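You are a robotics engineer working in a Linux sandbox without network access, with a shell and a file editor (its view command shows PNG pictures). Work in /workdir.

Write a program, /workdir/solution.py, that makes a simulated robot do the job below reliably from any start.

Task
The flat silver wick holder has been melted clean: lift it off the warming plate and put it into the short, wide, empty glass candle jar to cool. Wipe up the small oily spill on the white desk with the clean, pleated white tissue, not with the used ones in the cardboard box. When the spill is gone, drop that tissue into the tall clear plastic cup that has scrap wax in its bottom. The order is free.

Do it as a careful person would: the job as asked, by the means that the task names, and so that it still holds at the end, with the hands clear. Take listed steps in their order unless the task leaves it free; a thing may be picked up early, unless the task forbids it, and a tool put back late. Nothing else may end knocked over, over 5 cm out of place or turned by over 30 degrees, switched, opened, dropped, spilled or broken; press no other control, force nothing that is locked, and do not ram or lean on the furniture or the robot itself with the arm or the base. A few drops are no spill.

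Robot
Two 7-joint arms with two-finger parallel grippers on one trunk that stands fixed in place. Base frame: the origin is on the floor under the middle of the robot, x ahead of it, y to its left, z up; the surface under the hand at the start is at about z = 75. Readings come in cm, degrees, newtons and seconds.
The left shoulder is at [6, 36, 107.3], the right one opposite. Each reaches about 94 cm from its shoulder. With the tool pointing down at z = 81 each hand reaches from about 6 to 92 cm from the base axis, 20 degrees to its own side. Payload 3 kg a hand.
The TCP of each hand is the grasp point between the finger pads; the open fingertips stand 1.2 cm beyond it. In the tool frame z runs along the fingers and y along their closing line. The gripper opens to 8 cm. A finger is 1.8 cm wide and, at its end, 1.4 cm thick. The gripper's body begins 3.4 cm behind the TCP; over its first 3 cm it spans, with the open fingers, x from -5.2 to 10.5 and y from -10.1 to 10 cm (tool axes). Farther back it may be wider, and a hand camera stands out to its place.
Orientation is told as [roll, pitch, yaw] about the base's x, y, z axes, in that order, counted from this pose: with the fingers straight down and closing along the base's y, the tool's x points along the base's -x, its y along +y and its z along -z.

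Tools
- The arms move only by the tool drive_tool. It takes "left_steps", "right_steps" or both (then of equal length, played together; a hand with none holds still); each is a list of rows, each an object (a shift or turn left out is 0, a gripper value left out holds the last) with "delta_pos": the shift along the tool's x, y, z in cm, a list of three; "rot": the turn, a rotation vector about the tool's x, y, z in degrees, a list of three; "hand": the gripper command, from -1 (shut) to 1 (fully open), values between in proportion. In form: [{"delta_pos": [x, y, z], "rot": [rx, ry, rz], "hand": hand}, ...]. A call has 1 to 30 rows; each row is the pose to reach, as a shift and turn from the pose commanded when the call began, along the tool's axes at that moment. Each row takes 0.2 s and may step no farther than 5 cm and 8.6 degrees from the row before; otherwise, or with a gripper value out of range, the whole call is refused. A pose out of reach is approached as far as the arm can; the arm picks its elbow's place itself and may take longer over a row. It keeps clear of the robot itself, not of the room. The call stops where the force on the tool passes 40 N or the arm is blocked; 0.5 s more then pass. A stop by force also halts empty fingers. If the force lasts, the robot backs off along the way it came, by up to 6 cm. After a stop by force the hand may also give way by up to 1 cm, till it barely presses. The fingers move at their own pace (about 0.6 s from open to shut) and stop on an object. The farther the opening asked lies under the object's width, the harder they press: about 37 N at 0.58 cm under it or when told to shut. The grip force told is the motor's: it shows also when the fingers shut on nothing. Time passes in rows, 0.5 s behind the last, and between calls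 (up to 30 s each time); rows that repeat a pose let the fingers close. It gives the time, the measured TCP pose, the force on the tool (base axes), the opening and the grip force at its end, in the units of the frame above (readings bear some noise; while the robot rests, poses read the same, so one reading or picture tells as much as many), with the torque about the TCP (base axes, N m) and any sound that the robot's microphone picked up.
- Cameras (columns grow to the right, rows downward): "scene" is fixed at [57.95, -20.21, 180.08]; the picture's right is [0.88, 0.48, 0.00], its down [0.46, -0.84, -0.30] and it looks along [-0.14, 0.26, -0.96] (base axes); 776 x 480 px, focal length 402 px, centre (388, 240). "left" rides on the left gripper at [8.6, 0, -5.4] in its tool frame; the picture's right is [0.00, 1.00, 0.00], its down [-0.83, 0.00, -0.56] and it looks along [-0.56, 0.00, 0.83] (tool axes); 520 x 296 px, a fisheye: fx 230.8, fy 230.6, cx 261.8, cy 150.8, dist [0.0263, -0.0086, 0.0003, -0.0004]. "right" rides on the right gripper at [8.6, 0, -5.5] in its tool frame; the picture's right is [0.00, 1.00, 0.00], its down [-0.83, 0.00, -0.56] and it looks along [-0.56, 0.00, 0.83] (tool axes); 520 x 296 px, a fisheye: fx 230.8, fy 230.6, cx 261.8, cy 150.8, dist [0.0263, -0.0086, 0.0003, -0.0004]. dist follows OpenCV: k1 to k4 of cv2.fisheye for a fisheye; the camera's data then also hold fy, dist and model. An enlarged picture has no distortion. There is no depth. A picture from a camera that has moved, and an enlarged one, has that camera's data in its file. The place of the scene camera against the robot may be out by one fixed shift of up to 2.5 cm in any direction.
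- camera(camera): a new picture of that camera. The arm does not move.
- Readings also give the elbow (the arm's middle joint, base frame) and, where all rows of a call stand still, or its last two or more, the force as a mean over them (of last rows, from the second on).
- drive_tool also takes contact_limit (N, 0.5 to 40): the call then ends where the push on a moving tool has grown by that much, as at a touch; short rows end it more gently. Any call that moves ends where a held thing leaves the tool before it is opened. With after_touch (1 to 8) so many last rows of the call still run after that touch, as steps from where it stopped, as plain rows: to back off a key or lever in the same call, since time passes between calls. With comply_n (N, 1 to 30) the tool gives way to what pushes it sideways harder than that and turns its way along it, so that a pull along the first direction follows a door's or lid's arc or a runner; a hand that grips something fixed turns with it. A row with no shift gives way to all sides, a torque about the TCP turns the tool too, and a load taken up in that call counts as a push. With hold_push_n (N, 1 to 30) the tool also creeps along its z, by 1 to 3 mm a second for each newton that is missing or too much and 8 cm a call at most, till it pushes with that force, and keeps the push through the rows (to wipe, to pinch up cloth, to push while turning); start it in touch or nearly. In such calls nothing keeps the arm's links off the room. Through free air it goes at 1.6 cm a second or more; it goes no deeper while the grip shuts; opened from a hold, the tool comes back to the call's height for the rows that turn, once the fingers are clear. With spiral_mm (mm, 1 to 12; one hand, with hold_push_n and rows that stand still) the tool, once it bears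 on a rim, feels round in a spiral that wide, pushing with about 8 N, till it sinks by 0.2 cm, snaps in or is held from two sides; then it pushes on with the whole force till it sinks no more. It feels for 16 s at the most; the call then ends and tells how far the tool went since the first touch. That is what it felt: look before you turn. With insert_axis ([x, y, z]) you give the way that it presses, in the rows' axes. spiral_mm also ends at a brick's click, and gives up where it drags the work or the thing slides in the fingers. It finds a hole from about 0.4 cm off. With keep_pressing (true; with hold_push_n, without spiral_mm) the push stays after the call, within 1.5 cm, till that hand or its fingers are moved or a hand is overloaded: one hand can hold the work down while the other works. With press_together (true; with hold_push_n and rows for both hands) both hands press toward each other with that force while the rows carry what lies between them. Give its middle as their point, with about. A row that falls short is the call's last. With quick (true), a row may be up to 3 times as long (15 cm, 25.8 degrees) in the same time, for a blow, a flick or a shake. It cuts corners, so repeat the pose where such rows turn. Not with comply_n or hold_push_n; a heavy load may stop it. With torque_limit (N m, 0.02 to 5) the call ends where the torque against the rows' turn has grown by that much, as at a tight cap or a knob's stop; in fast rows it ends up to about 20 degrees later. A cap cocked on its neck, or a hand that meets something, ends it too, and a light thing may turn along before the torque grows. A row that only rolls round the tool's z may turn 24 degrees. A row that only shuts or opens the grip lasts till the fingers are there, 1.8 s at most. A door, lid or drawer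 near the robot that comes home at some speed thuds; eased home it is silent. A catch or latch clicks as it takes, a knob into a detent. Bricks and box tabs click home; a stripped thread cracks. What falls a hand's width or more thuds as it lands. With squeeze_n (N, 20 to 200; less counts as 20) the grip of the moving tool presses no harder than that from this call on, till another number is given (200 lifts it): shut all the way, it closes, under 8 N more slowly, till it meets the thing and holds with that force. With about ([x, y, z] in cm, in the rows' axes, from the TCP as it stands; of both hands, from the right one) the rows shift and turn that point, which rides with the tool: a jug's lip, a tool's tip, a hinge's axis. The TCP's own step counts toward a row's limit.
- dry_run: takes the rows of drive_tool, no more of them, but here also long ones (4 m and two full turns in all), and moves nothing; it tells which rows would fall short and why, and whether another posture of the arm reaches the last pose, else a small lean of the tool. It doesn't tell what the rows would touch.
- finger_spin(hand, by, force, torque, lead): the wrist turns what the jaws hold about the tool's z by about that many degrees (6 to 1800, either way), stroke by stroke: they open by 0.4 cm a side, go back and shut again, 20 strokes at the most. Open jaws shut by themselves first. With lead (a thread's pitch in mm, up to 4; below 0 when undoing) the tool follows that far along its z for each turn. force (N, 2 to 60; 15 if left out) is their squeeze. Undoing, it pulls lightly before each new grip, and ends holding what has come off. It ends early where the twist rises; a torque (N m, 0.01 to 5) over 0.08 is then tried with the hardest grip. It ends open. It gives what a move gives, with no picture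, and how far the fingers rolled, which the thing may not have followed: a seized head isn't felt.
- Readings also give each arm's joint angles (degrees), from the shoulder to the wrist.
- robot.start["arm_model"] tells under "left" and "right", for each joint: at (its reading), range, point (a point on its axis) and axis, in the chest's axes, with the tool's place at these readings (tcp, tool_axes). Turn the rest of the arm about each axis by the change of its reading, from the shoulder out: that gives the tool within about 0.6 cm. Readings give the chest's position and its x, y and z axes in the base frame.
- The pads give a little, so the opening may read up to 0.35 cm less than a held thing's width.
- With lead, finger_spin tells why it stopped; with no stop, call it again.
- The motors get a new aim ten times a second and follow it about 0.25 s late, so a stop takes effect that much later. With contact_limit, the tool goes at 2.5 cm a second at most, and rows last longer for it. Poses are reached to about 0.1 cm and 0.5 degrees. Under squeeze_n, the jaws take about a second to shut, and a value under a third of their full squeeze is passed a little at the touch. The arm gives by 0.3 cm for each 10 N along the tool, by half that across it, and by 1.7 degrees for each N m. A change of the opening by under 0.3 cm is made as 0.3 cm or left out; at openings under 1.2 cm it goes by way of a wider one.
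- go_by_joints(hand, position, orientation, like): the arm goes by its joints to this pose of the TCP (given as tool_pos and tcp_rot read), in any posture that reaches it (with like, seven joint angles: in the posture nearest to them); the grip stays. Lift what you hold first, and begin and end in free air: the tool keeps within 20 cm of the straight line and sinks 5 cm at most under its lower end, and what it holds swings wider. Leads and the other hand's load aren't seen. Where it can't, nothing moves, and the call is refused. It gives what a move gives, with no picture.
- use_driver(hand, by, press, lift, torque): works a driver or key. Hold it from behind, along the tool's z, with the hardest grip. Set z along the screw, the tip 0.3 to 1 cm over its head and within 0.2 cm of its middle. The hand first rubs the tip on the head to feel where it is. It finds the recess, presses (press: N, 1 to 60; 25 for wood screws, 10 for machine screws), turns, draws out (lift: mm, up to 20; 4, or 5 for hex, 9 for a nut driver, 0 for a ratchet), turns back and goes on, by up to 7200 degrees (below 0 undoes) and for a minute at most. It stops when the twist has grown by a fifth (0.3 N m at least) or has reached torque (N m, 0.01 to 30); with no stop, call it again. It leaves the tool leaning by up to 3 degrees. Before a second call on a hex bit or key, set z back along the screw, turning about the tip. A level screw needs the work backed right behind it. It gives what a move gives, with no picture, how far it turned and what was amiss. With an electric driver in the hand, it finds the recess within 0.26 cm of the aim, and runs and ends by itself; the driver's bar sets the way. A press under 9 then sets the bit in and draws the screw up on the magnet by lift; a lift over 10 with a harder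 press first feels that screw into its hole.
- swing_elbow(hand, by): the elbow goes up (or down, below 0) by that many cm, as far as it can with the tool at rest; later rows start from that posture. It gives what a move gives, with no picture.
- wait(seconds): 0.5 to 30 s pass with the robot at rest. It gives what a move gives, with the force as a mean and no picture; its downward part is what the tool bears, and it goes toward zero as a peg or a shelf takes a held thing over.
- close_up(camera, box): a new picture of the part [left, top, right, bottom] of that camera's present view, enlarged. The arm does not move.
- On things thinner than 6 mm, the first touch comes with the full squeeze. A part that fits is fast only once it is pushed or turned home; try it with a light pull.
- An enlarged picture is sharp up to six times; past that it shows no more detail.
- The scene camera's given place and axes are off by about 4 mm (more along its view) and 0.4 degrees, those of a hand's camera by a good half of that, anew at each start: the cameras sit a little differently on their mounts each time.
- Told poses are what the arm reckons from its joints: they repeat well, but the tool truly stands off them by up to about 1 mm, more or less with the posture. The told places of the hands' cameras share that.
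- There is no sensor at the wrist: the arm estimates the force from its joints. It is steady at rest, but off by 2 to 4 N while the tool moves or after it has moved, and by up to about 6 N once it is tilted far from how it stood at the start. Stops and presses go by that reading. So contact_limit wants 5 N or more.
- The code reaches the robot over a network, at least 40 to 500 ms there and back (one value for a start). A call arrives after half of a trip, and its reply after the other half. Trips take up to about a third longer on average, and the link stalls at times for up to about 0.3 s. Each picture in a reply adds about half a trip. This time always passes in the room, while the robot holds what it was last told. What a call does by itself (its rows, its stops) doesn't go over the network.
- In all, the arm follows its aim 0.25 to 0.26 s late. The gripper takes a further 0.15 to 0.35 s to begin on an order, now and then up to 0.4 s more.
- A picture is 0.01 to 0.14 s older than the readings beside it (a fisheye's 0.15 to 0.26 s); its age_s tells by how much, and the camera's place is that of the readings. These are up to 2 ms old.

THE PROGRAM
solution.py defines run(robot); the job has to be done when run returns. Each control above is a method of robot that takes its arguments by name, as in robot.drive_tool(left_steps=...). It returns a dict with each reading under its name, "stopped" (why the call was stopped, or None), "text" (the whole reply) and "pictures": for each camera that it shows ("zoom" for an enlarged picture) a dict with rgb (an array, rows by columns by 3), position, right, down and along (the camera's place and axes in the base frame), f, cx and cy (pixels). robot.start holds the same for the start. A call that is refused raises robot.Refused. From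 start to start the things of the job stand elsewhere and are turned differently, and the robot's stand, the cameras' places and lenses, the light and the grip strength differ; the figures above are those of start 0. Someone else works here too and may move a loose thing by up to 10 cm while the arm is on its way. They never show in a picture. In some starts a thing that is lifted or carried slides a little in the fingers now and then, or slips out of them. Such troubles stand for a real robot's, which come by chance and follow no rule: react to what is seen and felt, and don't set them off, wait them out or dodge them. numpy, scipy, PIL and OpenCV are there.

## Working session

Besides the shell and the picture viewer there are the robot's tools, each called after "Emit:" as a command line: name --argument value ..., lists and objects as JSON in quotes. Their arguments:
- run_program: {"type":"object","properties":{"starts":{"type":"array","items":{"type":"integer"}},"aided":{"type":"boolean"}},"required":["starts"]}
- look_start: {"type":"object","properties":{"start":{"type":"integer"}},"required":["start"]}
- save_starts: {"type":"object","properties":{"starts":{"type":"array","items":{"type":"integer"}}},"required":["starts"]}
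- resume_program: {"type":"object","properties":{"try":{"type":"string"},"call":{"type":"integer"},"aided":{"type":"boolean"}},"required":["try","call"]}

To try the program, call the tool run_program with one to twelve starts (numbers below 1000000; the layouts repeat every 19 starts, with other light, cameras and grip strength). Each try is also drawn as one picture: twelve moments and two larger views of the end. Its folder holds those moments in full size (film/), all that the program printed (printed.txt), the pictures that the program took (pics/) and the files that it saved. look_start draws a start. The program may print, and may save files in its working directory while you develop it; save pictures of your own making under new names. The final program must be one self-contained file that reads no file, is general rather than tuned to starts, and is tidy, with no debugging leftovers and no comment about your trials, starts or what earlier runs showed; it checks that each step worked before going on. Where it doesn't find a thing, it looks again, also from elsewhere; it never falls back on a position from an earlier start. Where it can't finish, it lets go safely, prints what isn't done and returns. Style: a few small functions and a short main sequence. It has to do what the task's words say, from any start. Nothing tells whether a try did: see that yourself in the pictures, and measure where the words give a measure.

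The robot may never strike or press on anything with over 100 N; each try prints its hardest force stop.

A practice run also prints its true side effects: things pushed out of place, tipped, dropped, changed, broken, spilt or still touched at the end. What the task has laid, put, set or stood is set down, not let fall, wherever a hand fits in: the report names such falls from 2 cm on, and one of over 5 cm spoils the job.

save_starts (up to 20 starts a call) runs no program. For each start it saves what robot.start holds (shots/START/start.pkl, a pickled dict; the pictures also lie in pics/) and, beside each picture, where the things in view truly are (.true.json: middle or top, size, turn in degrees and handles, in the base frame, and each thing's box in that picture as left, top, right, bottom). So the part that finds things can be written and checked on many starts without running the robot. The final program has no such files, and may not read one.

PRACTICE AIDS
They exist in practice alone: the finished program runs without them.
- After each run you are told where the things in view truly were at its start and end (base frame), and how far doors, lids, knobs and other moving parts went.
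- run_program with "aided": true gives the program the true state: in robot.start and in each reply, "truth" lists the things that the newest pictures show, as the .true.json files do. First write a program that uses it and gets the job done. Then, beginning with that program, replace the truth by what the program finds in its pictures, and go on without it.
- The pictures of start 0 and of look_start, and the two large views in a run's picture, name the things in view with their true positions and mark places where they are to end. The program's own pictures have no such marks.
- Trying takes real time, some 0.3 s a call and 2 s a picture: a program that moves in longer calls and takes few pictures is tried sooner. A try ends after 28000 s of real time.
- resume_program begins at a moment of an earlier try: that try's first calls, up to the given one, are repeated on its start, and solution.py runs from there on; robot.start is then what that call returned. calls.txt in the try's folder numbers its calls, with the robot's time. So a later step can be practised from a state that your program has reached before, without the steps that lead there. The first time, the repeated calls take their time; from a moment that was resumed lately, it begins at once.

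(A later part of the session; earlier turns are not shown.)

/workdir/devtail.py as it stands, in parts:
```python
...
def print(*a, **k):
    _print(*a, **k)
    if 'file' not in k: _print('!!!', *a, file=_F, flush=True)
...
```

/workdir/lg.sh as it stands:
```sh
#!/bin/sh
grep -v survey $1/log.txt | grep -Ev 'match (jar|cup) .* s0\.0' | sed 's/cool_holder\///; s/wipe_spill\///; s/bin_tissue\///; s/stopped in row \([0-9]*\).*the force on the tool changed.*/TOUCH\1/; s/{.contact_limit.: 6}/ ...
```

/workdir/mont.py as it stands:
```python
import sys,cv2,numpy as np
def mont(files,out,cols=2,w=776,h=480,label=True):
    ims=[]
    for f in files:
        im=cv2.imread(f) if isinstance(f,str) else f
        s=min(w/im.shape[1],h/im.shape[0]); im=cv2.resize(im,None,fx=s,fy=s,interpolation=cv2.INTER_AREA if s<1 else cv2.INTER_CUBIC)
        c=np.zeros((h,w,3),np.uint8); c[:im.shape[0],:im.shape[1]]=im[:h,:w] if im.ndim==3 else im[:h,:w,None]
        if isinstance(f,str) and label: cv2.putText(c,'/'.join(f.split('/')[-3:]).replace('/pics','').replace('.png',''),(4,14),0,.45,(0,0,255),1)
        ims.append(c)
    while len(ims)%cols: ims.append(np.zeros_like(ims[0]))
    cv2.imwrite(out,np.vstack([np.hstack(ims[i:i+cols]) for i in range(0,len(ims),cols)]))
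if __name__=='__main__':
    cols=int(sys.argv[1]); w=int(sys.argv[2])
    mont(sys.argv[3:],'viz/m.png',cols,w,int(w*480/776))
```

Emit:
run_program --starts '[3,7,9,16,40,41]' --aided true

```text
start 3: the program ran to its end; ended at 271 s after 191 calls; force stops 0; side effects: none; picture: runs/022_start3/film.png
truly, at the start (base frame, cm): waxy wick holder middle [62.0, 26.6, 86.6], turned 4.0 degrees; empty candle jar middle [33.1, 8.0, 79.4], turned -28.0 degrees; tissue middle [58.9, -12.7, 75.5], its own corners [[51.7, -11.7, 75.0], [57.5, -19.8, 75.2], [66.1, -13.8, 75.4], [60.1, -5.5, 75.0]], 85% lying open; plastic cup middle [67.0, -24.5, 82.5], turned 171.0 degrees; warming plate dial middle [55.2, 17.5, 79.5], turned to 0.0 degrees (shut 0.0, open 210.0); warming plate middle [64.1, 20.1, 80.6], turned -82.0 degrees; warming plate switch middle [66.8, 5.5, 80.6], turned to -0.0 degrees (shut 0.0, open 24.0); front box flap middle [87.1, 3.1, 97.4], turned to 181.1 degrees (shut 0.0, open 200.0); right box flap middle [100.5, -10.9, 100.2], turned to 136.1 degrees (shut 0.0, open 200.0)
truly, at the end (base frame, cm): waxy wick holder middle [47.2, 15.2, 75.4], turned -85.0 degrees; empty candle jar middle [33.1, 8.0, 79.4], turned -28.0 degrees; tissue middle [59.0, -25.2, 75.9], its own corners [[56.4, -25.9, 75.1], [58.4, -21.7, 75.0], [59.9, -26.3, 77.7], [60.6, -28.9, 76.6]], 20% lying open; plastic cup middle [67.0, -24.5, 82.5], turned 171.0 degrees; heat gun switch middle [60.8, 54.0, 80.3], turned to -0.0 degrees (shut 0.0, open 24.0); heat gun cord middle [64.9, 75.1, 94.7]; heat gun middle [60.0, 50.2, 77.4], turned -103.0 degrees
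truly, parts that move: warming plate dial turns from 0 (shut) to 210 (open) degrees: 0 at the start, 0 to 0 on the way, 0 at the end; warming plate switch turns from 0 (shut) to 24 (open) degrees: -0 at the start, -0 to -0 on the way, -0 at the end; front box flap turns from 0 (shut) to 200 (open) degrees: 181.1 at the start, 181.1 to 181.1 on the way, 181.1 at the end; right box flap turns from 0 (shut) to 200 (open) degrees: 136.1 at the start, 136.1 to 136.1 on the way, 136.1 at the end; heat gun switch turns from 0 (shut) to 24 (open) degrees: -0 at the start, -0 to -0 on the way, -0 at the end; left box flap turns from 0 (shut) to 200 (open) degrees: 158.1 at the start, 158.1 to 158.1 on the way, 158.1 at the end; tare key slides from 0 (shut) to 2 (open) mm: -0 at the start, -0 to -0 on the way, -0 at the end
Looking again: the holder is not in the fingers
Looking again: the left hand has no clear way
Looking again: the left hand has no clear way
Looking again: the left hand has no clear way
Looking again: the left hand has no clear way
Looking again: the tissue is not in the fingers
Looking again: the right hand has no clear way
Looking again: the right hand has no clear way
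Looking again: the right hand has no clear way
Looking again: the right hand has no clear way
Not done: the wick holder is not in the jar
Not done: the tissue is not in the cup

start 7: the program ran to its end; ended at 333 s after 192 calls; force stops 0; side effects: none; picture: runs/022_start7/film.png
truly, at the start (base frame, cm): waxy wick holder middle [65.6, 16.1, 86.6], turned 27.0 degrees; empty candle jar middle [33.1, 5.0, 79.4], turned 178.0 degrees; tissue middle [58.9, -12.7, 75.5], its own corners [[51.7, -11.7, 75.0], [57.5, -19.8, 75.2], [66.1, -13.8, 75.4], [60.1, -5.5, 75.0]], 85% lying open; plastic cup middle [74.6, -7.8, 82.5], turned -120.0 degrees; warming plate dial middle [55.2, 17.5, 79.5], turned to 0.0 degrees (shut 0.0, open 210.0); warming plate middle [64.1, 20.1, 80.6], turned -82.0 degrees; warming plate switch middle [66.8, 5.5, 80.6], turned to -0.0 degrees (shut 0.0, open 24.0); front box flap middle [87.1, 3.1, 97.4], turned to 181.1 degrees (shut 0.0, open 200.0); heat gun middle [60.0, 50.2, 77.4], turned -103.0 degrees
truly, at the end (base frame, cm): waxy wick holder middle [33.1, 5.0, 79.7], turned -94.0 degrees; empty candle jar middle [33.1, 5.3, 79.4], turned 178.0 degrees; tissue middle [74.0, -9.4, 78.7], its own corners [[73.6, -10.1, 78.2], [73.9, -10.0, 78.3], [73.0, -10.0, 79.7], [75.1, -10.5, 80.7]], 8% lying open; plastic cup middle [74.6, -7.8, 82.5], turned -120.0 degrees; heat gun switch middle [60.8, 54.0, 80.3], turned to -0.0 degrees (shut 0.0, open 24.0); heat gun cord middle [64.9, 75.1, 94.7]; heat gun middle [60.0, 50.2, 77.4], turned -103.0 degrees
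truly, parts that move: warming plate dial turns from 0 (shut) to 210 (open) degrees: 0 at the start, 0 to 0 on the way, 0 at the end; warming plate switch turns from 0 (shut) to 24 (open) degrees: -0 at the start, -0 to -0 on the way, -0 at the end; front box flap turns from 0 (shut) to 200 (open) degrees: 181.1 at the start, 181.1 to 181.1 on the way, 181.1 at the end; heat gun switch turns from 0 (shut) to 24 (open) degrees: -0 at the start, -0 to -0 on the way, -0 at the end; left box flap turns from 0 (shut) to 200 (open) degrees: 158.1 at the start, 158.1 to 158.1 on the way, 158.1 at the end; right box flap turns from 0 (shut) to 200 (open) degrees: 136.1 at the start, 136.1 to 136.1 on the way, 136.1 at the end; tare key slides from 0 (shut) to 2 (open) mm: -0 at the start, -0 to -0 on the way, -0 at the end
Looking again: the holder is not in the fingers
Looking again: the tissue is not in the fingers

start 9: the program ran to its end; ended at 271 s after 186 calls; force stops 0; side effects: none; picture: runs/022_start9/film.png
truly, at the start (base frame, cm): waxy wick holder middle [68.1, 22.5, 86.6], turned 49.0 degrees; empty candle jar middle [48.7, 34.0, 79.4], turned -36.0 degrees; tissue middle [63.9, -12.7, 75.5], its own corners [[56.7, -11.7, 75.0], [62.5, -19.8, 75.2], [71.1, -13.8, 75.4], [65.1, -5.5, 75.0]], 85% lying open; plastic cup middle [77.6, -19.4, 82.5], turned 48.0 degrees; warming plate middle [69.1, 20.1, 80.6], turned -82.0 degrees; warming plate dial middle [60.2, 17.5, 79.5], turned to 0.0 degrees (shut 0.0, open 210.0); heat gun middle [65.0, 50.2, 77.4], turned -103.0 degrees; heat gun switch middle [65.8, 54.1, 80.3], turned to -0.0 degrees (shut 0.0, open 24.0); warming plate switch middle [71.8, 5.6, 80.6], turned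 to -0.0 degrees (shut 0.0, open 24.0); front box flap middle [92.1, 3.1, 97.4], turned to 181.1 degrees (shut 0.0, open 200.0)
truly, at the end (base frame, cm): waxy wick holder middle [54.9, 17.2, 75.4], turned -106.0 degrees; empty candle jar middle [48.7, 34.0, 79.4], turned -36.0 degrees; tissue middle [78.8, -19.3, 78.8], its own corners [[77.4, -16.8, 77.4], [79.0, -20.5, 77.7], [79.3, -20.8, 82.0], [78.0, -17.4, 78.0]], 11% lying open; plastic cup middle [77.6, -19.4, 82.5], turned 48.0 degrees; heat gun switch middle [65.8, 54.1, 80.3], turned to -0.0 degrees (shut 0.0, open 24.0); heat gun cord middle [69.8, 75.1, 94.7]; heat gun middle [65.0, 50.2, 77.4], turned -103.0 degrees
truly, parts that move: warming plate dial turns from 0 (shut) to 210 (open) degrees: 0 at the start, 0 to 0 on the way, 0 at the end; heat gun switch turns from 0 (shut) to 24 (open) degrees: -0 at the start, -0 to -0 on the way, -0 at the end; warming plate switch turns from 0 (shut) to 24 (open) degrees: -0 at the start, -0 to -0 on the way, -0 at the end; front box flap turns from 0 (shut) to 200 (open) degrees: 181.1 at the start, 181.1 to 181.1 on the way, 181.1 at the end; left box flap turns from 0 (shut) to 200 (open) degrees: 158.1 at the start, 158.1 to 158.1 on the way, 158.1 at the end; tare key slides from 0 (shut) to 2 (open) mm: -0 at the start, -0 to -0 on the way, -0 at the end; right box flap turns from 0 (shut) to 200 (open) degrees: 136.1 at the start, 136.1 to 136.1 on the way, 136.1 at the end
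Looking again: the holder is not in the fingers
Looking again: the left hand has no clear way
Looking again: the left hand has no clear way
Looking again: the left hand has no clear way
Looking again: the left hand has no clear way
Looking again: the tissue is not in the fingers
Not done: the wick holder is not in the jar

start 16: the program ran to its end; ended at 558 s after 303 calls; force stops 0; side effects: none; picture: runs/022_start16/film.png
truly, at the start (base frame, cm): waxy wick holder middle [64.9, 15.2, 86.6], turned -149.0 degrees; empty candle jar middle [46.3, 14.5, 79.4], turned -81.0 degrees; tissue middle [58.9, -12.7, 75.5], its own corners [[51.7, -11.7, 75.0], [57.5, -19.8, 75.2], [66.1, -13.8, 75.4], [60.1, -5.5, 75.0]], 85% lying open; plastic cup middle [78.8, -29.2, 82.5], turned 150.0 degrees; warming plate dial middle [55.2, 17.5, 79.5], turned to 0.0 degrees (shut 0.0, open 210.0); warming plate middle [64.1, 20.1, 80.6], turned -82.0 degrees; front box flap middle [87.1, 3.1, 97.4], turned to 181.1 degrees (shut 0.0, open 200.0)
truly, at the end (base frame, cm): waxy wick holder middle [46.3, 14.3, 79.6], turned -54.0 degrees; empty candle jar middle [46.2, 14.5, 79.4], turned -81.0 degrees; tissue middle [79.4, -28.5, 78.2], its own corners [[78.0, -26.6, 77.4], [79.2, -29.4, 77.4], [81.7, -29.6, 79.3], [80.7, -27.8, 77.7]], 10% lying open; plastic cup middle [78.8, -29.2, 82.5], turned 150.0 degrees; heat gun switch middle [60.8, 54.1, 80.3], turned to -0.0 degrees (shut 0.0, open 24.0); heat gun cord middle [64.8, 75.1, 94.7]; heat gun middle [60.0, 50.2, 77.4], turned -103.0 degrees
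truly, parts that move: warming plate dial turns from 0 (shut) to 210 (open) degrees: 0 at the start, 0 to 0 on the way, 0 at the end; front box flap turns from 0 (shut) to 200 (open) degrees: 181.1 at the start, 181.1 to 181.1 on the way, 181.1 at the end; heat gun switch turns from 0 (shut) to 24 (open) degrees: -0 at the start, -0 to -0 on the way, -0 at the end; left box flap turns from 0 (shut) to 200 (open) degrees: 158.1 at the start, 158.1 to 158.1 on the way, 158.1 at the end; warming plate switch turns from 0 (shut) to 24 (open) degrees: -0 at the start, -0 to -0 on the way, -0 at the end; right box flap turns from 0 (shut) to 200 (open) degrees: 136.1 at the start, 136.1 to 136.1 on the way, 136.1 at the end; tare key slides from 0 (shut) to 2 (open) mm: -0 at the start, -0 to -0 on the way, -0 at the end
Looking again: the holder is not in the fingers
Looking again: the wick holder is not to be seen
Looking again: the holder is not in the fingers
Looking again: the wick holder is not to be seen
Looking again: the tissue is not in the fingers

start 40: the program ran to its end; ended at 303 s after 196 calls; force stops 0; side effects: none; picture: runs/022_start40/film.png
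truly, at the start (base frame, cm): waxy wick holder middle [55.7, 35.3, 86.6], turned -81.0 degrees; empty candle jar middle [40.8, 39.5, 79.4], turned 175.0 degrees; tissue middle [53.9, -2.7, 75.5], its own corners [[46.7, -1.7, 75.0], [52.5, -9.8, 75.2], [61.1, -3.8, 75.4], [55.1, 4.5, 75.0]], 85% lying open; plastic cup middle [77.5, -8.0, 82.5], turned -84.0 degrees; front box flap middle [82.1, 13.1, 97.4], turned to 181.1 degrees (shut 0.0, open 200.0); right box flap middle [95.5, -0.9, 100.2], turned to 136.1 degrees (shut 0.0, open 200.0); used tissue middle [87.8, 12.9, 95.9], its own corners [[85.9, 13.3, 98.5], [86.5, 11.3, 97.9], [91.2, 9.5, 94.3], [87.9, 17.5, 95.4]], 90% lying open; warming plate switch middle [61.8, 15.5, 80.6], turned to -0.0 degrees (shut 0.0, open 24.0); soft wad of shredded paper middle [91.3, 7.9, 89.8]; warming plate middle [59.1, 30.1, 80.6], turned -82.0 degrees
truly, at the end (base frame, cm): waxy wick holder middle [41.1, 39.3, 80.3], turned -59.0 degrees; empty candle jar middle [40.8, 39.8, 79.4], turned 175.0 degrees; tissue middle [76.9, -8.3, 78.5], its own corners [[74.4, -8.4, 82.1], [76.8, -8.6, 77.4], [80.1, -9.3, 78.7], [76.3, -7.2, 77.7]], 18% lying open; plastic cup middle [77.5, -8.0, 82.5], turned -84.0 degrees; heat gun switch middle [55.9, 64.0, 80.3], turned to -0.0 degrees (shut 0.0, open 24.0); heat gun middle [55.0, 60.2, 77.4], turned -103.0 degrees; warming plate dial middle [50.2, 27.5, 79.5], turned to 0.0 degrees (shut 0.0, open 210.0); warming plate middle [59.1, 30.1, 80.6], turned -82.0 degrees; fan rotor middle [47.3, -76.1, 82.4], turned to 0.0 degrees (shut 0.0, open 360.0); fan head middle [47.4, -77.1, 82.4], turned to -0.0 degrees (shut 0.0, open 25.0); heat gun cord middle [59.9, 85.1,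 94.7]
truly, parts that move: front box flap turns from 0 (shut) to 200 (open) degrees: 181.1 at the start, 181.1 to 181.1 on the way, 181.1 at the end; right box flap turns from 0 (shut) to 200 (open) degrees: 136.1 at the start, 136.1 to 136.1 on the way, 136.1 at the end; warming plate switch turns from 0 (shut) to 24 (open) degrees: -0 at the start, -0 to -0 on the way, -0 at the end; warming plate dial turns from 0 (shut) to 210 (open) degrees: 0 at the start, 0 to 0 on the way, 0 at the end; left box flap turns from 0 (shut) to 200 (open) degrees: 158.1 at the start, 158.1 to 158.1 on the way, 158.1 at the end; back box flap turns from 0 (shut) to 200 (open) degrees: 89 at the start, 89 to 89 on the way, 89 at the end; tare key slides from 0 (shut) to 2 (open) mm: -0 at the start, -0 to -0 on the way, -0 at the end; fan rotor turns from 0 (shut) to 360 (open) degrees: 0 at the start, 0 to 0 on the way, 0 at the end
Looking again: the wick holder is no longer where it was
Looking again: the holder is not in the fingers
Looking again: the tissue is not in the fingers

start 41: the program ran to its end; ended at 336 s after 204 calls; force stops 0; side effects: none; picture: runs/022_start41/film.png
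truly, at the start (base frame, cm): waxy wick holder middle [62.0, 26.6, 86.6], turned 4.0 degrees; empty candle jar middle [33.1, 8.0, 79.4], turned -28.0 degrees; tissue middle [58.9, -12.7, 75.5], its own corners [[51.7, -11.7, 75.0], [57.5, -19.8, 75.2], [66.1, -13.8, 75.4], [60.1, -5.5, 75.0]], 85% lying open; plastic cup middle [67.0, -24.5, 82.5], turned 171.0 degrees; front box flap middle [87.1, 3.1, 97.4], turned to 181.1 degrees (shut 0.0, open 200.0); warming plate middle [64.1, 20.1, 80.6], turned -82.0 degrees; warming plate dial middle [55.2, 17.5, 79.5], turned to 0.0 degrees (shut 0.0, open 210.0); warming plate switch middle [66.8, 5.6, 80.6], turned to -0.0 degrees (shut 0.0, open 24.0); used tissue middle [92.8, 2.9, 95.9], its own corners [[90.9, 3.3, 98.5], [91.5, 1.3, 97.9], [96.2, -0.5, 94.3], [92.9, 7.5, 95.4]], 90% lying open; left box flap middle [99.4, 19.0, 98.8], turned to 158.1 degrees (shut 0.0, open 200.0); pressed bale of shredded paper middle [95.7, 8.8, 90.4], turned -88.0 degrees; used tissue middle [100.3, 7.9, 95.1], its own corners [[95.4, 9.9, 95.0], [94.8, 3.0, 93.8], [108.0, 5.8, 95.0], [105.1, 14.8, 95.2]], 100% lying open; gold spoon middle [97.3, 34.3, 92.6], turned -27.0 degrees; melting pot middle [98.2, 32.3, 91.5], turned -74.0 degrees
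truly, at the end (base frame, cm): waxy wick holder middle [50.7, 13.4, 75.4], turned 100.0 degrees; empty candle jar middle [33.1, 8.0, 79.4], turned -28.0 degrees; tissue middle [66.9, -24.5, 78.3], its own corners [[64.4, -23.2, 79.7], [65.2, -22.7, 79.3], [69.9, -24.1, 79.6], [66.1, -26.5, 80.0]], 19% lying open; plastic cup middle [67.0, -24.5, 82.5], turned 171.0 degrees; heat gun switch middle [60.8, 54.1, 80.3], turned to -0.0 degrees (shut 0.0, open 24.0); heat gun cord middle [64.8, 75.1, 94.7]; heat gun middle [60.0, 50.2, 77.4], turned -103.0 degrees
truly, parts that move: front box flap turns from 0 (shut) to 200 (open) degrees: 181.1 at the start, 181.1 to 181.1 on the way, 181.1 at the end; warming plate dial turns from 0 (shut) to 210 (open) degrees: 0 at the start, 0 to 0 on the way, 0 at the end; warming plate switch turns from 0 (shut) to 24 (open) degrees: -0 at the start, -0 to -0 on the way, -0 at the end; left box flap turns from 0 (shut) to 200 (open) degrees: 158.1 at the start, 158.1 to 158.1 on the way, 158.1 at the end; heat gun switch turns from 0 (shut) to 24 (open) degrees: -0 at the start, -0 to -0 on the way, -0 at the end; right box flap turns from 0 (shut) to 200 (open) degrees: 136.1 at the start, 136.1 to 136.1 on the way, 136.1 at the end; tare key slides from 0 (shut) to 2 (open) mm: -0 at the start, -0 to -0 on the way, -0 at the end
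Looking again: the holder is not in the fingers
Looking again: the left hand has no clear way
Looking again: the left hand has no clear way
Looking again: the left hand has no clear way
Looking again: the left hand has no clear way
Looking again: the tissue is not in the fingers
Not done: the wick holder is not in the jar
```

```bash
cd /workdir && W=220 ./lg.sh runs/021_start11 | grep -v 'match ' | sed -n 1,24p; echo ======; W=150 ./lg.sh runs/022_start16 | grep -v 'match ' | sed -n 12,110p
```

```text
 find_tissue tissue (64.0,-12.0) a37 s0.52 z75.0 err 0.7
 find_spill (47.3,-17.5) a0 s0.14 z75.0 
26 30s achieve/holder_in_jar/seek/look/travel/travel right 9 [44.96, -47.96, 115.03] [0 0 0] w 8.01 0.0 F [ 1 0 -1] 
27 33s achieve/holder_in_jar/seek/look/travel left 13 [40.24, 0.78, 96.43] [ 0 34 15] w 8.01 0.0 F [-1 0 -1] 
29 picture 8 achieve/holder_in_jar/seek/look
30 36s achieve/place_holder/pick_holder left 1 [40.26, 0.79, 96.46] [ 0 34 15] w 5.0 0.0 F [-1 0 -1] 
31 achieve/place_holder/pick_holder/seek/look/choose dry: left : row 4 (row 4: the arm is stretched; short by 1.0 cm and 0.0 degrees; no clear posture reaches the last
33 38s achieve/place_holder/pick_holder/seek/look/travel left 9 [71.66, 23.85, 102.06] [ 0 34 45] w 5.0 0.1 F [-2 0 -2] 
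35 picture 9 achieve/place_holder/pick_holder/seek/look
 find_holder holder (71.0,15.7) a123 s0.40 z86.2 err 0.0
36 achieve/place_holder/pick_holder/choose dry: left : row 8, 9, 10 (row 8: the arm is stretched; short by 0.6 cm and 222.0 degrees; another posture of the a
38 48s achieve/place_holder/pick_holder/close_in/travel left 16 [71.68, 14.67, 95.65] [ 0 24 -57] w 5.0 0.0 F [2 1 1] 
40 picture 10 achieve/place_holder/pick_holder/close_in
 find_holder holder (71.1,15.9) a123 s0.37 z86.2 err 0.2
 moved waxy wick holder [71.0, 15.7, 86.6] -> [68.6, 22.1, 86.6] -57.0 0
41 57s achieve/place_holder/pick_holder/close_in left 11 CL [71.79, 14.85, 90.18] [ 0 24 -57] w 5.0 0.1 F [1 1 0] 
43 picture 11 achieve/place_holder/pick_holder/close_in
 find_holder holder (68.6,22.4) a123 s0.45 z86.2 err 0.3
!!! Looking again: the wick holder is no longer where it was
45 66s achieve/holder_in_jar/seek/look/travel left 12 [39.08, -2.98, 96.54] [ 0 34 -45] w 5.0 0.0 F [3 2 0] 
47 picture 12 achieve/holder_in_jar/seek/look
48 68s achieve/place_holder/pick_holder left 1 [39.06, -2.99, 96.55] [ 0 34 -45] w 5.0 0.2 F [3 2 0] 
49 achieve/place_holder/pick_holder/seek/look/choose dry: left : row 4 (row 4: the arm is stretched; short by 0.6 cm and 0.0 degrees; no clear posture reaches the last
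50 achieve/place_holder/pick_holder/seek/look/choose dry: left : row 4 (row 4: the arm is stretched; short by 2.9 cm and 0.0 degrees; no clear posture reaches the last
======
 find_holder holder (65.0,15.4) a33 s0.44 z86.2 err 0.2
39 63s achieve/place_holder/pick_holder/close_in left 11 CL [63.62, 14.44, 90.17] [ 0 38 -147] w 5.0 0.0 F [-1 -1 3] 
41 picture 11 achieve/place_holder/pick_holder/close_in
 find_holder holder (65.0,15.4) a33 s0.47 z86.2 err 0.2
42 70s achieve/place_holder/pick_holder left 4 CL [63.66, 14.58, 88.7] [ 0 38 -147] w 5.0 0.0 F [-1 -1 3] 
43 73s achieve/place_holder/pick_holder left 15 CL [63.65, 14.53, 87.76] [ 0 38 -147] w 5.0 0.0 F [-1 0 3] TOUCH10
44 74s achieve/place_holder/pick_holder left 1 [63.67, 14.55, 87.76] [ 0 38 -147] w 5.0 0.0 F [-1 0 2] 
45 76s achieve/place_holder/pick_holder left 1 {'squeeze_n': 25} [63.67, 14.54, 87.77] [ 0 38 -147] w 1.62 23.9 F [-1 0 2] 
 moved waxy wick holder [64.9, 15.3, 86.6] -> [64.9, 15.3, 90.7] -149.0 1
46 77s achieve/place_holder/pick_holder left 4 [63.66, 14.58, 91.8] [ 0 38 -147] w 1.62 23.8 F [ 0 -1 -1] 
 moved waxy wick holder [64.9, 15.3, 90.7] -> [46.3, 4.3, 75.4] 39.0 180
48 84s achieve/place_holder/close_in/travel left 24 [58.86, 14.31, 98.94] [ 0 19 -118] w 0.0 17.2 F [0 0 1] FORCED DROP 
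!!! Looking again: the holder is not in the fingers
51 88s achieve/holder_in_jar/seek/look/travel left 4 [45.01, 10.63, 96.54] [ 0 34 -105] w 0.0 18.0 F [0 0 2] 
53 picture 12 achieve/holder_in_jar/seek/look
 jar_contents 0.05127345 
54 91s achieve/place_holder/pick_holder left 1 [45.05, 10.61, 96.55] [ 0 34 -105] w 4.98 0.0 F [1 0 2] 
56 93s achieve/place_holder/pick_holder/seek/look/travel left 4 [57.81, 10.35, 90.75] [ 0 34 -105] w 4.98 0.1 F [ 1 -1 2] 
58 picture 13 achieve/place_holder/pick_holder/seek/look
 find_holder holder (59.0,15.2) a81 s0.15 z86.2 err 16.7
60 102s achieve/place_holder/pick_holder/seek/look/travel left 10 [59.1, 14.01, 97.13] [ 0 24 -45] w 4.98 0.1 F [0 0 2] 
62 picture 14 achieve/place_holder/pick_holder/seek/look
 find_holder holder (48.0,5.6) a33 s0.21 z75.0 err 2.1
64 113s achieve/place_holder/pick_holder/seek/look/travel left 20 [58.55, 14.28, 97.08] [ 0 24 -165] w 4.98 0.1 F [-1 0 1] 
66 picture 15 achieve/place_holder/pick_holder/seek/look
 find_holder holder (59.0,14.1) a105 s0.21 z86.2 err 16.0
!!! Looking again: the wick holder is not to be seen
 find_tissue tissue (59.0,-12.5) a37 s0.55 z75.0 err 0.2
 find_spill (42.2,-17.8) a0 s0.14 z75.0 
 find_holder holder (46.5,4.3) a39 s0.40 z75.0 err 0.2
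93 168s achieve/holder_in_jar/seek/look/travel/travel right 12 [44.96, -48.15, 114.93] [0 0 0] w 8.0 0.2 F [ 0 1 -1] 
94 171s achieve/holder_in_jar/seek/look/travel left 8 [50.18, 15.62, 96.52] [ 0 34 15] w 4.98 0.1 F [1 2 1] 
96 picture 24 achieve/holder_in_jar/seek/look
 jar_contents 0.062935956 
97 173s achieve/place_holder/pick_holder left 1 [50.15, 15.7, 96.5] [ 0 34 15] w 4.98 0.1 F [1 2 2] 
99 175s achieve/place_holder/pick_holder/seek/look/travel left 4 [50.48, 5.23, 90.87] [ 0 34 15] w 4.98 0.0 F [-1 2 2] 
101 picture 25 achieve/place_holder/pick_holder/seek/look
 find_holder holder (46.4,4.2) a39 s0.48 z75.0 err 0.1
103 188s achieve/place_holder/pick_holder/close_in/travel left 24 [45.33, 3.32, 95.01] [ 0 38 -135] w 4.98 0.0 F [-1 -1 1] 
104 189s achieve/place_holder/pick_holder/close_in/travel left 4 [45.06, 3.12, 84.49] [ 0 38 -141] w 4.98 0.1 F [-1 -1 2] 
106 picture 26 achieve/place_holder/pick_holder/close_in
 find_holder holder (46.5,4.6) a39 s0.44 z75.0 err 0.3
107 199s achieve/place_holder/pick_holder/close_in left 12 CL [45.27, 3.52, 79.01] [ 0 38 -141] w 4.98 0.0 F [-1 -1 2] 
109 picture 27 achieve/place_holder/pick_holder/close_in
 find_holder holder (46.5,4.6) a39 s0.38 z75.0 err 0.3
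110 207s achieve/place_holder/pick_holder left 4 CL [45.2, 3.62, 77.41] [ 0 38 -141] w 4.98 0.0 F [-1 -1 3] 
111 210s achieve/place_holder/pick_holder left 15 CL [45.19, 3.54, 76.53] [ 0 38 -141] w 5.0 0.1 F [-1 0 3] TOUCH10
112 211s achieve/place_holder/pick_holder left 1 [45.2, 3.56, 76.53] [ 0 38 -141] w 4.98 0.2 F [-1 0 3] 
113 213s achieve/place_holder/pick_holder left 1 {'squeeze_n': 25} [45.2, 3.56, 76.53] [ 0 38 -141] w 1.46 23.9 F [-1 0 2] 
 moved waxy wick holder [46.2, 4.4, 75.4] -> [46.3, 4.5, 79.4] 38.0 179
114 214s achieve/place_holder/pick_holder left 4 [45.2, 3.62, 80.51] [ 0 38 -141] w 1.46 24.0 F [ 0 -1 1] 
 moved waxy wick holder [46.2, 4.4, 79.4] -> [46.8, 12.1, 97.4] 118.0 122
116 220s achieve/place_holder/close_in/travel left 24 [46.66, 12.32, 99.11] [ 0 -20 -60] w 1.46 24.1 F [-2 0 0] 
 moved waxy wick holder [46.8, 12.1, 97.4] -> [54.4, 7.2, 81.8] -114.0 99
117 222s achieve/place_holder/close_in/travel left 5 [46.92, 13.82, 94.71] [ 0 -30 -45] w 0.0 18.5 F [-3 0 1] stopped in row 5 (left hand): the held t
 moved waxy wick holder [54.4, 7.2, 81.8] -> [58.0, -3.0, 75.4] -69.0 180
!!! Looking again: the holder is not in the fingers
120 227s achieve/holder_in_jar/seek/look/travel left 13 [49.12, 11.67, 96.49] [ 0 34 -45] w 0.0 18.6 F [1 2 2] 
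122 picture 28 achieve/holder_in_jar/seek/look
 jar_contents 0.047130022 
123 230s achieve/place_holder/pick_holder left 1 [49.13, 11.63, 96.59] [ 0 34 -45] w 5.02 0.0 F [1 3 1] 
125 232s achieve/place_holder/pick_holder/seek/look/travel left 2 [49.84, 10.83, 90.61] [ 0 34 -45] w 5.02 0.1 F [0 2 2] 
127 picture 29 achieve/place_holder/pick_holder/seek/look
 find_holder holder (58.5,21.5) a99 s0.15 z86.2 err 24.5
129 241s achieve/place_holder/pick_holder/seek/look/travel left 10 [47.21, 13.99, 97.09] [ 0 24 15] w 5.02 0.1 F [0 0 1] 
131 picture 30 achieve/place_holder/pick_holder/seek/look
 find_holder holder (59.1,17.4) a99 s0.15 z86.2 err 20.4
133 253s achieve/place_holder/pick_holder/seek/look/travel left 20 [46.81, 13.53, 97.14] [ 0 24 -105] w 5.02 0.1 F [ 2 -1 1] 
135 picture 31 achieve/place_holder/pick_holder/seek/look
 find_holder holder (58.8,17.5) a81 s0.19 z86.2 err 20.5
!!! Looking again: the wick holder is not to be seen
 find_tissue tissue (59.0,-12.2) a38 s0.53 z75.0 err 0.5
 find_spill (42.2,-17.8) a0 s0.15 z75.0 
 find_holder holder (57.9,-2.8) a111 s0.47 z75.0 err 0.2
161 304s achieve/holder_in_jar/seek/look/travel/travel right 10 [45.03, -48.02, 115.13] [0 0 0] w 8.0 0.1 F [ 0 -1 0] 
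162 306s achieve/holder_in_jar/seek/look/travel left 8 [49.99, 13.31, 96.53] [ 0 34 -15] w 5.02 0.1 F [1 1 1] 
164 picture 40 achieve/holder_in_jar/seek/look
 jar_contents 0.06674337 
165 309s achieve/place_holder/pick_holder left 1 [49.99, 13.3, 96.5] [ 0 34 -15] w 5.02 0.2 F [2 1 2] 
167 312s achieve/place_holder/pick_holder/seek/look/travel left 8 [61.53, -3.56, 91.63] [ 0 34 -15] w 5.02 0.1 F [0 2 1] 
169 picture 41 achieve/place_holder/pick_holder/seek/look
 find_holder holder (58.0,-3.0) a111 s0.44 z75.0 err 0.0
171 322s achieve/place_holder/pick_holder/close_in/travel left 12 [58.58, -4.46, 84.55] [ 0 38 -69] w 5.02 0.1 F [1 1 3] 
173 picture 42 achieve/place_holder/pick_holder/close_in
 find_holder holder (57.9,-2.8) a111 s0.48 z75.0 err 0.2
174 331s achieve/place_holder/pick_holder/close_in left 12 CL [58.52, -4.33, 79.01] [ 0 38 -69] w 5.02 0.0 F [0 1 3] 
176 picture 43 achieve/place_holder/pick_holder/close_in
 find_holder holder (57.9,-2.8) a111 s0.48 z75.0 err 0.2
177 338s achieve/place_holder/pick_holder left 4 CL [58.49, -4.3, 77.49] [ 0 38 -69] w 5.02 0.0 F [1 0 2] 
178 341s achieve/place_holder/pick_holder left 15 CL [58.45, -4.27, 76.53] [ 0 38 -69] w 5.02 0.0 F [1 1 4] TOUCH9
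179 342s achieve/place_holder/pick_holder left 1 [58.45, -4.27, 76.53] [ 0 38 -69] w 5.02 0.1 F [1 1 4] 
180 344s achieve/place_holder/pick_holder left 1 {'squeeze_n': 25} [58.45, -4.26, 76.53] [ 0 38 -69] w 1.48 24.0 F [2 1 3] 
 moved waxy wick holder [58.0, -3.0, 75.4] -> [57.9, -3.0, 79.5] -69.0 180
181 345s achieve/place_holder/pick_holder left 4 [58.39, -4.29, 80.56] [ 0 38 -69] w 1.48 24.2 F [1 0 1] 
 moved waxy wick holder [57.9, -3.1, 79.5] -> [47.6, 13.6, 93.5] -45.0 112
183 351s achieve/place_holder/close_in/travel left 24 [47.12, 14.02, 94.78] [ 0 -30 -45] w 1.38 23.7 F [-2 0 0] 
185 picture 44 achieve/place_holder/close_in
 moved waxy wick holder [47.6, 13.6, 93.4] -> [47.4, 13.4, 87.3] -44.0 111
186 356s achieve/place_holder/close_in left 13 CL [46.92, 13.81, 88.64] [ 0 -30 -45] w 1.36 23.9 F [-4 1 0] 
```

```bash
cd /workdir; ls runs/021_start11 runs/021_start11/film
```

```text
runs/021_start11:
calls.txt
film
film.png
log.pkl
log.txt
pics
printed.txt
solution.py

runs/021_start11/film:
00_0s.png
01_17s.png
02_39s.png
03_63s.png
04_87s.png
05_105s.png
06_137s.png
07_167s.png
08_197s.png
09_232s.png
10_274s.png
11_312s.png
```

```bash
cd /workdir && python3 - <<'EOF'
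import cv2,numpy as np
a=[cv2.imread(f'runs/021_start11/film/{n}.png') for n in ('02_39s','03_63s','04_87s','06_137s')]
print(a[0].shape)
from mont import mont
mont(a,'viz/m.png',2,776,480)
EOF
```

```text
(400, 640, 3)
```

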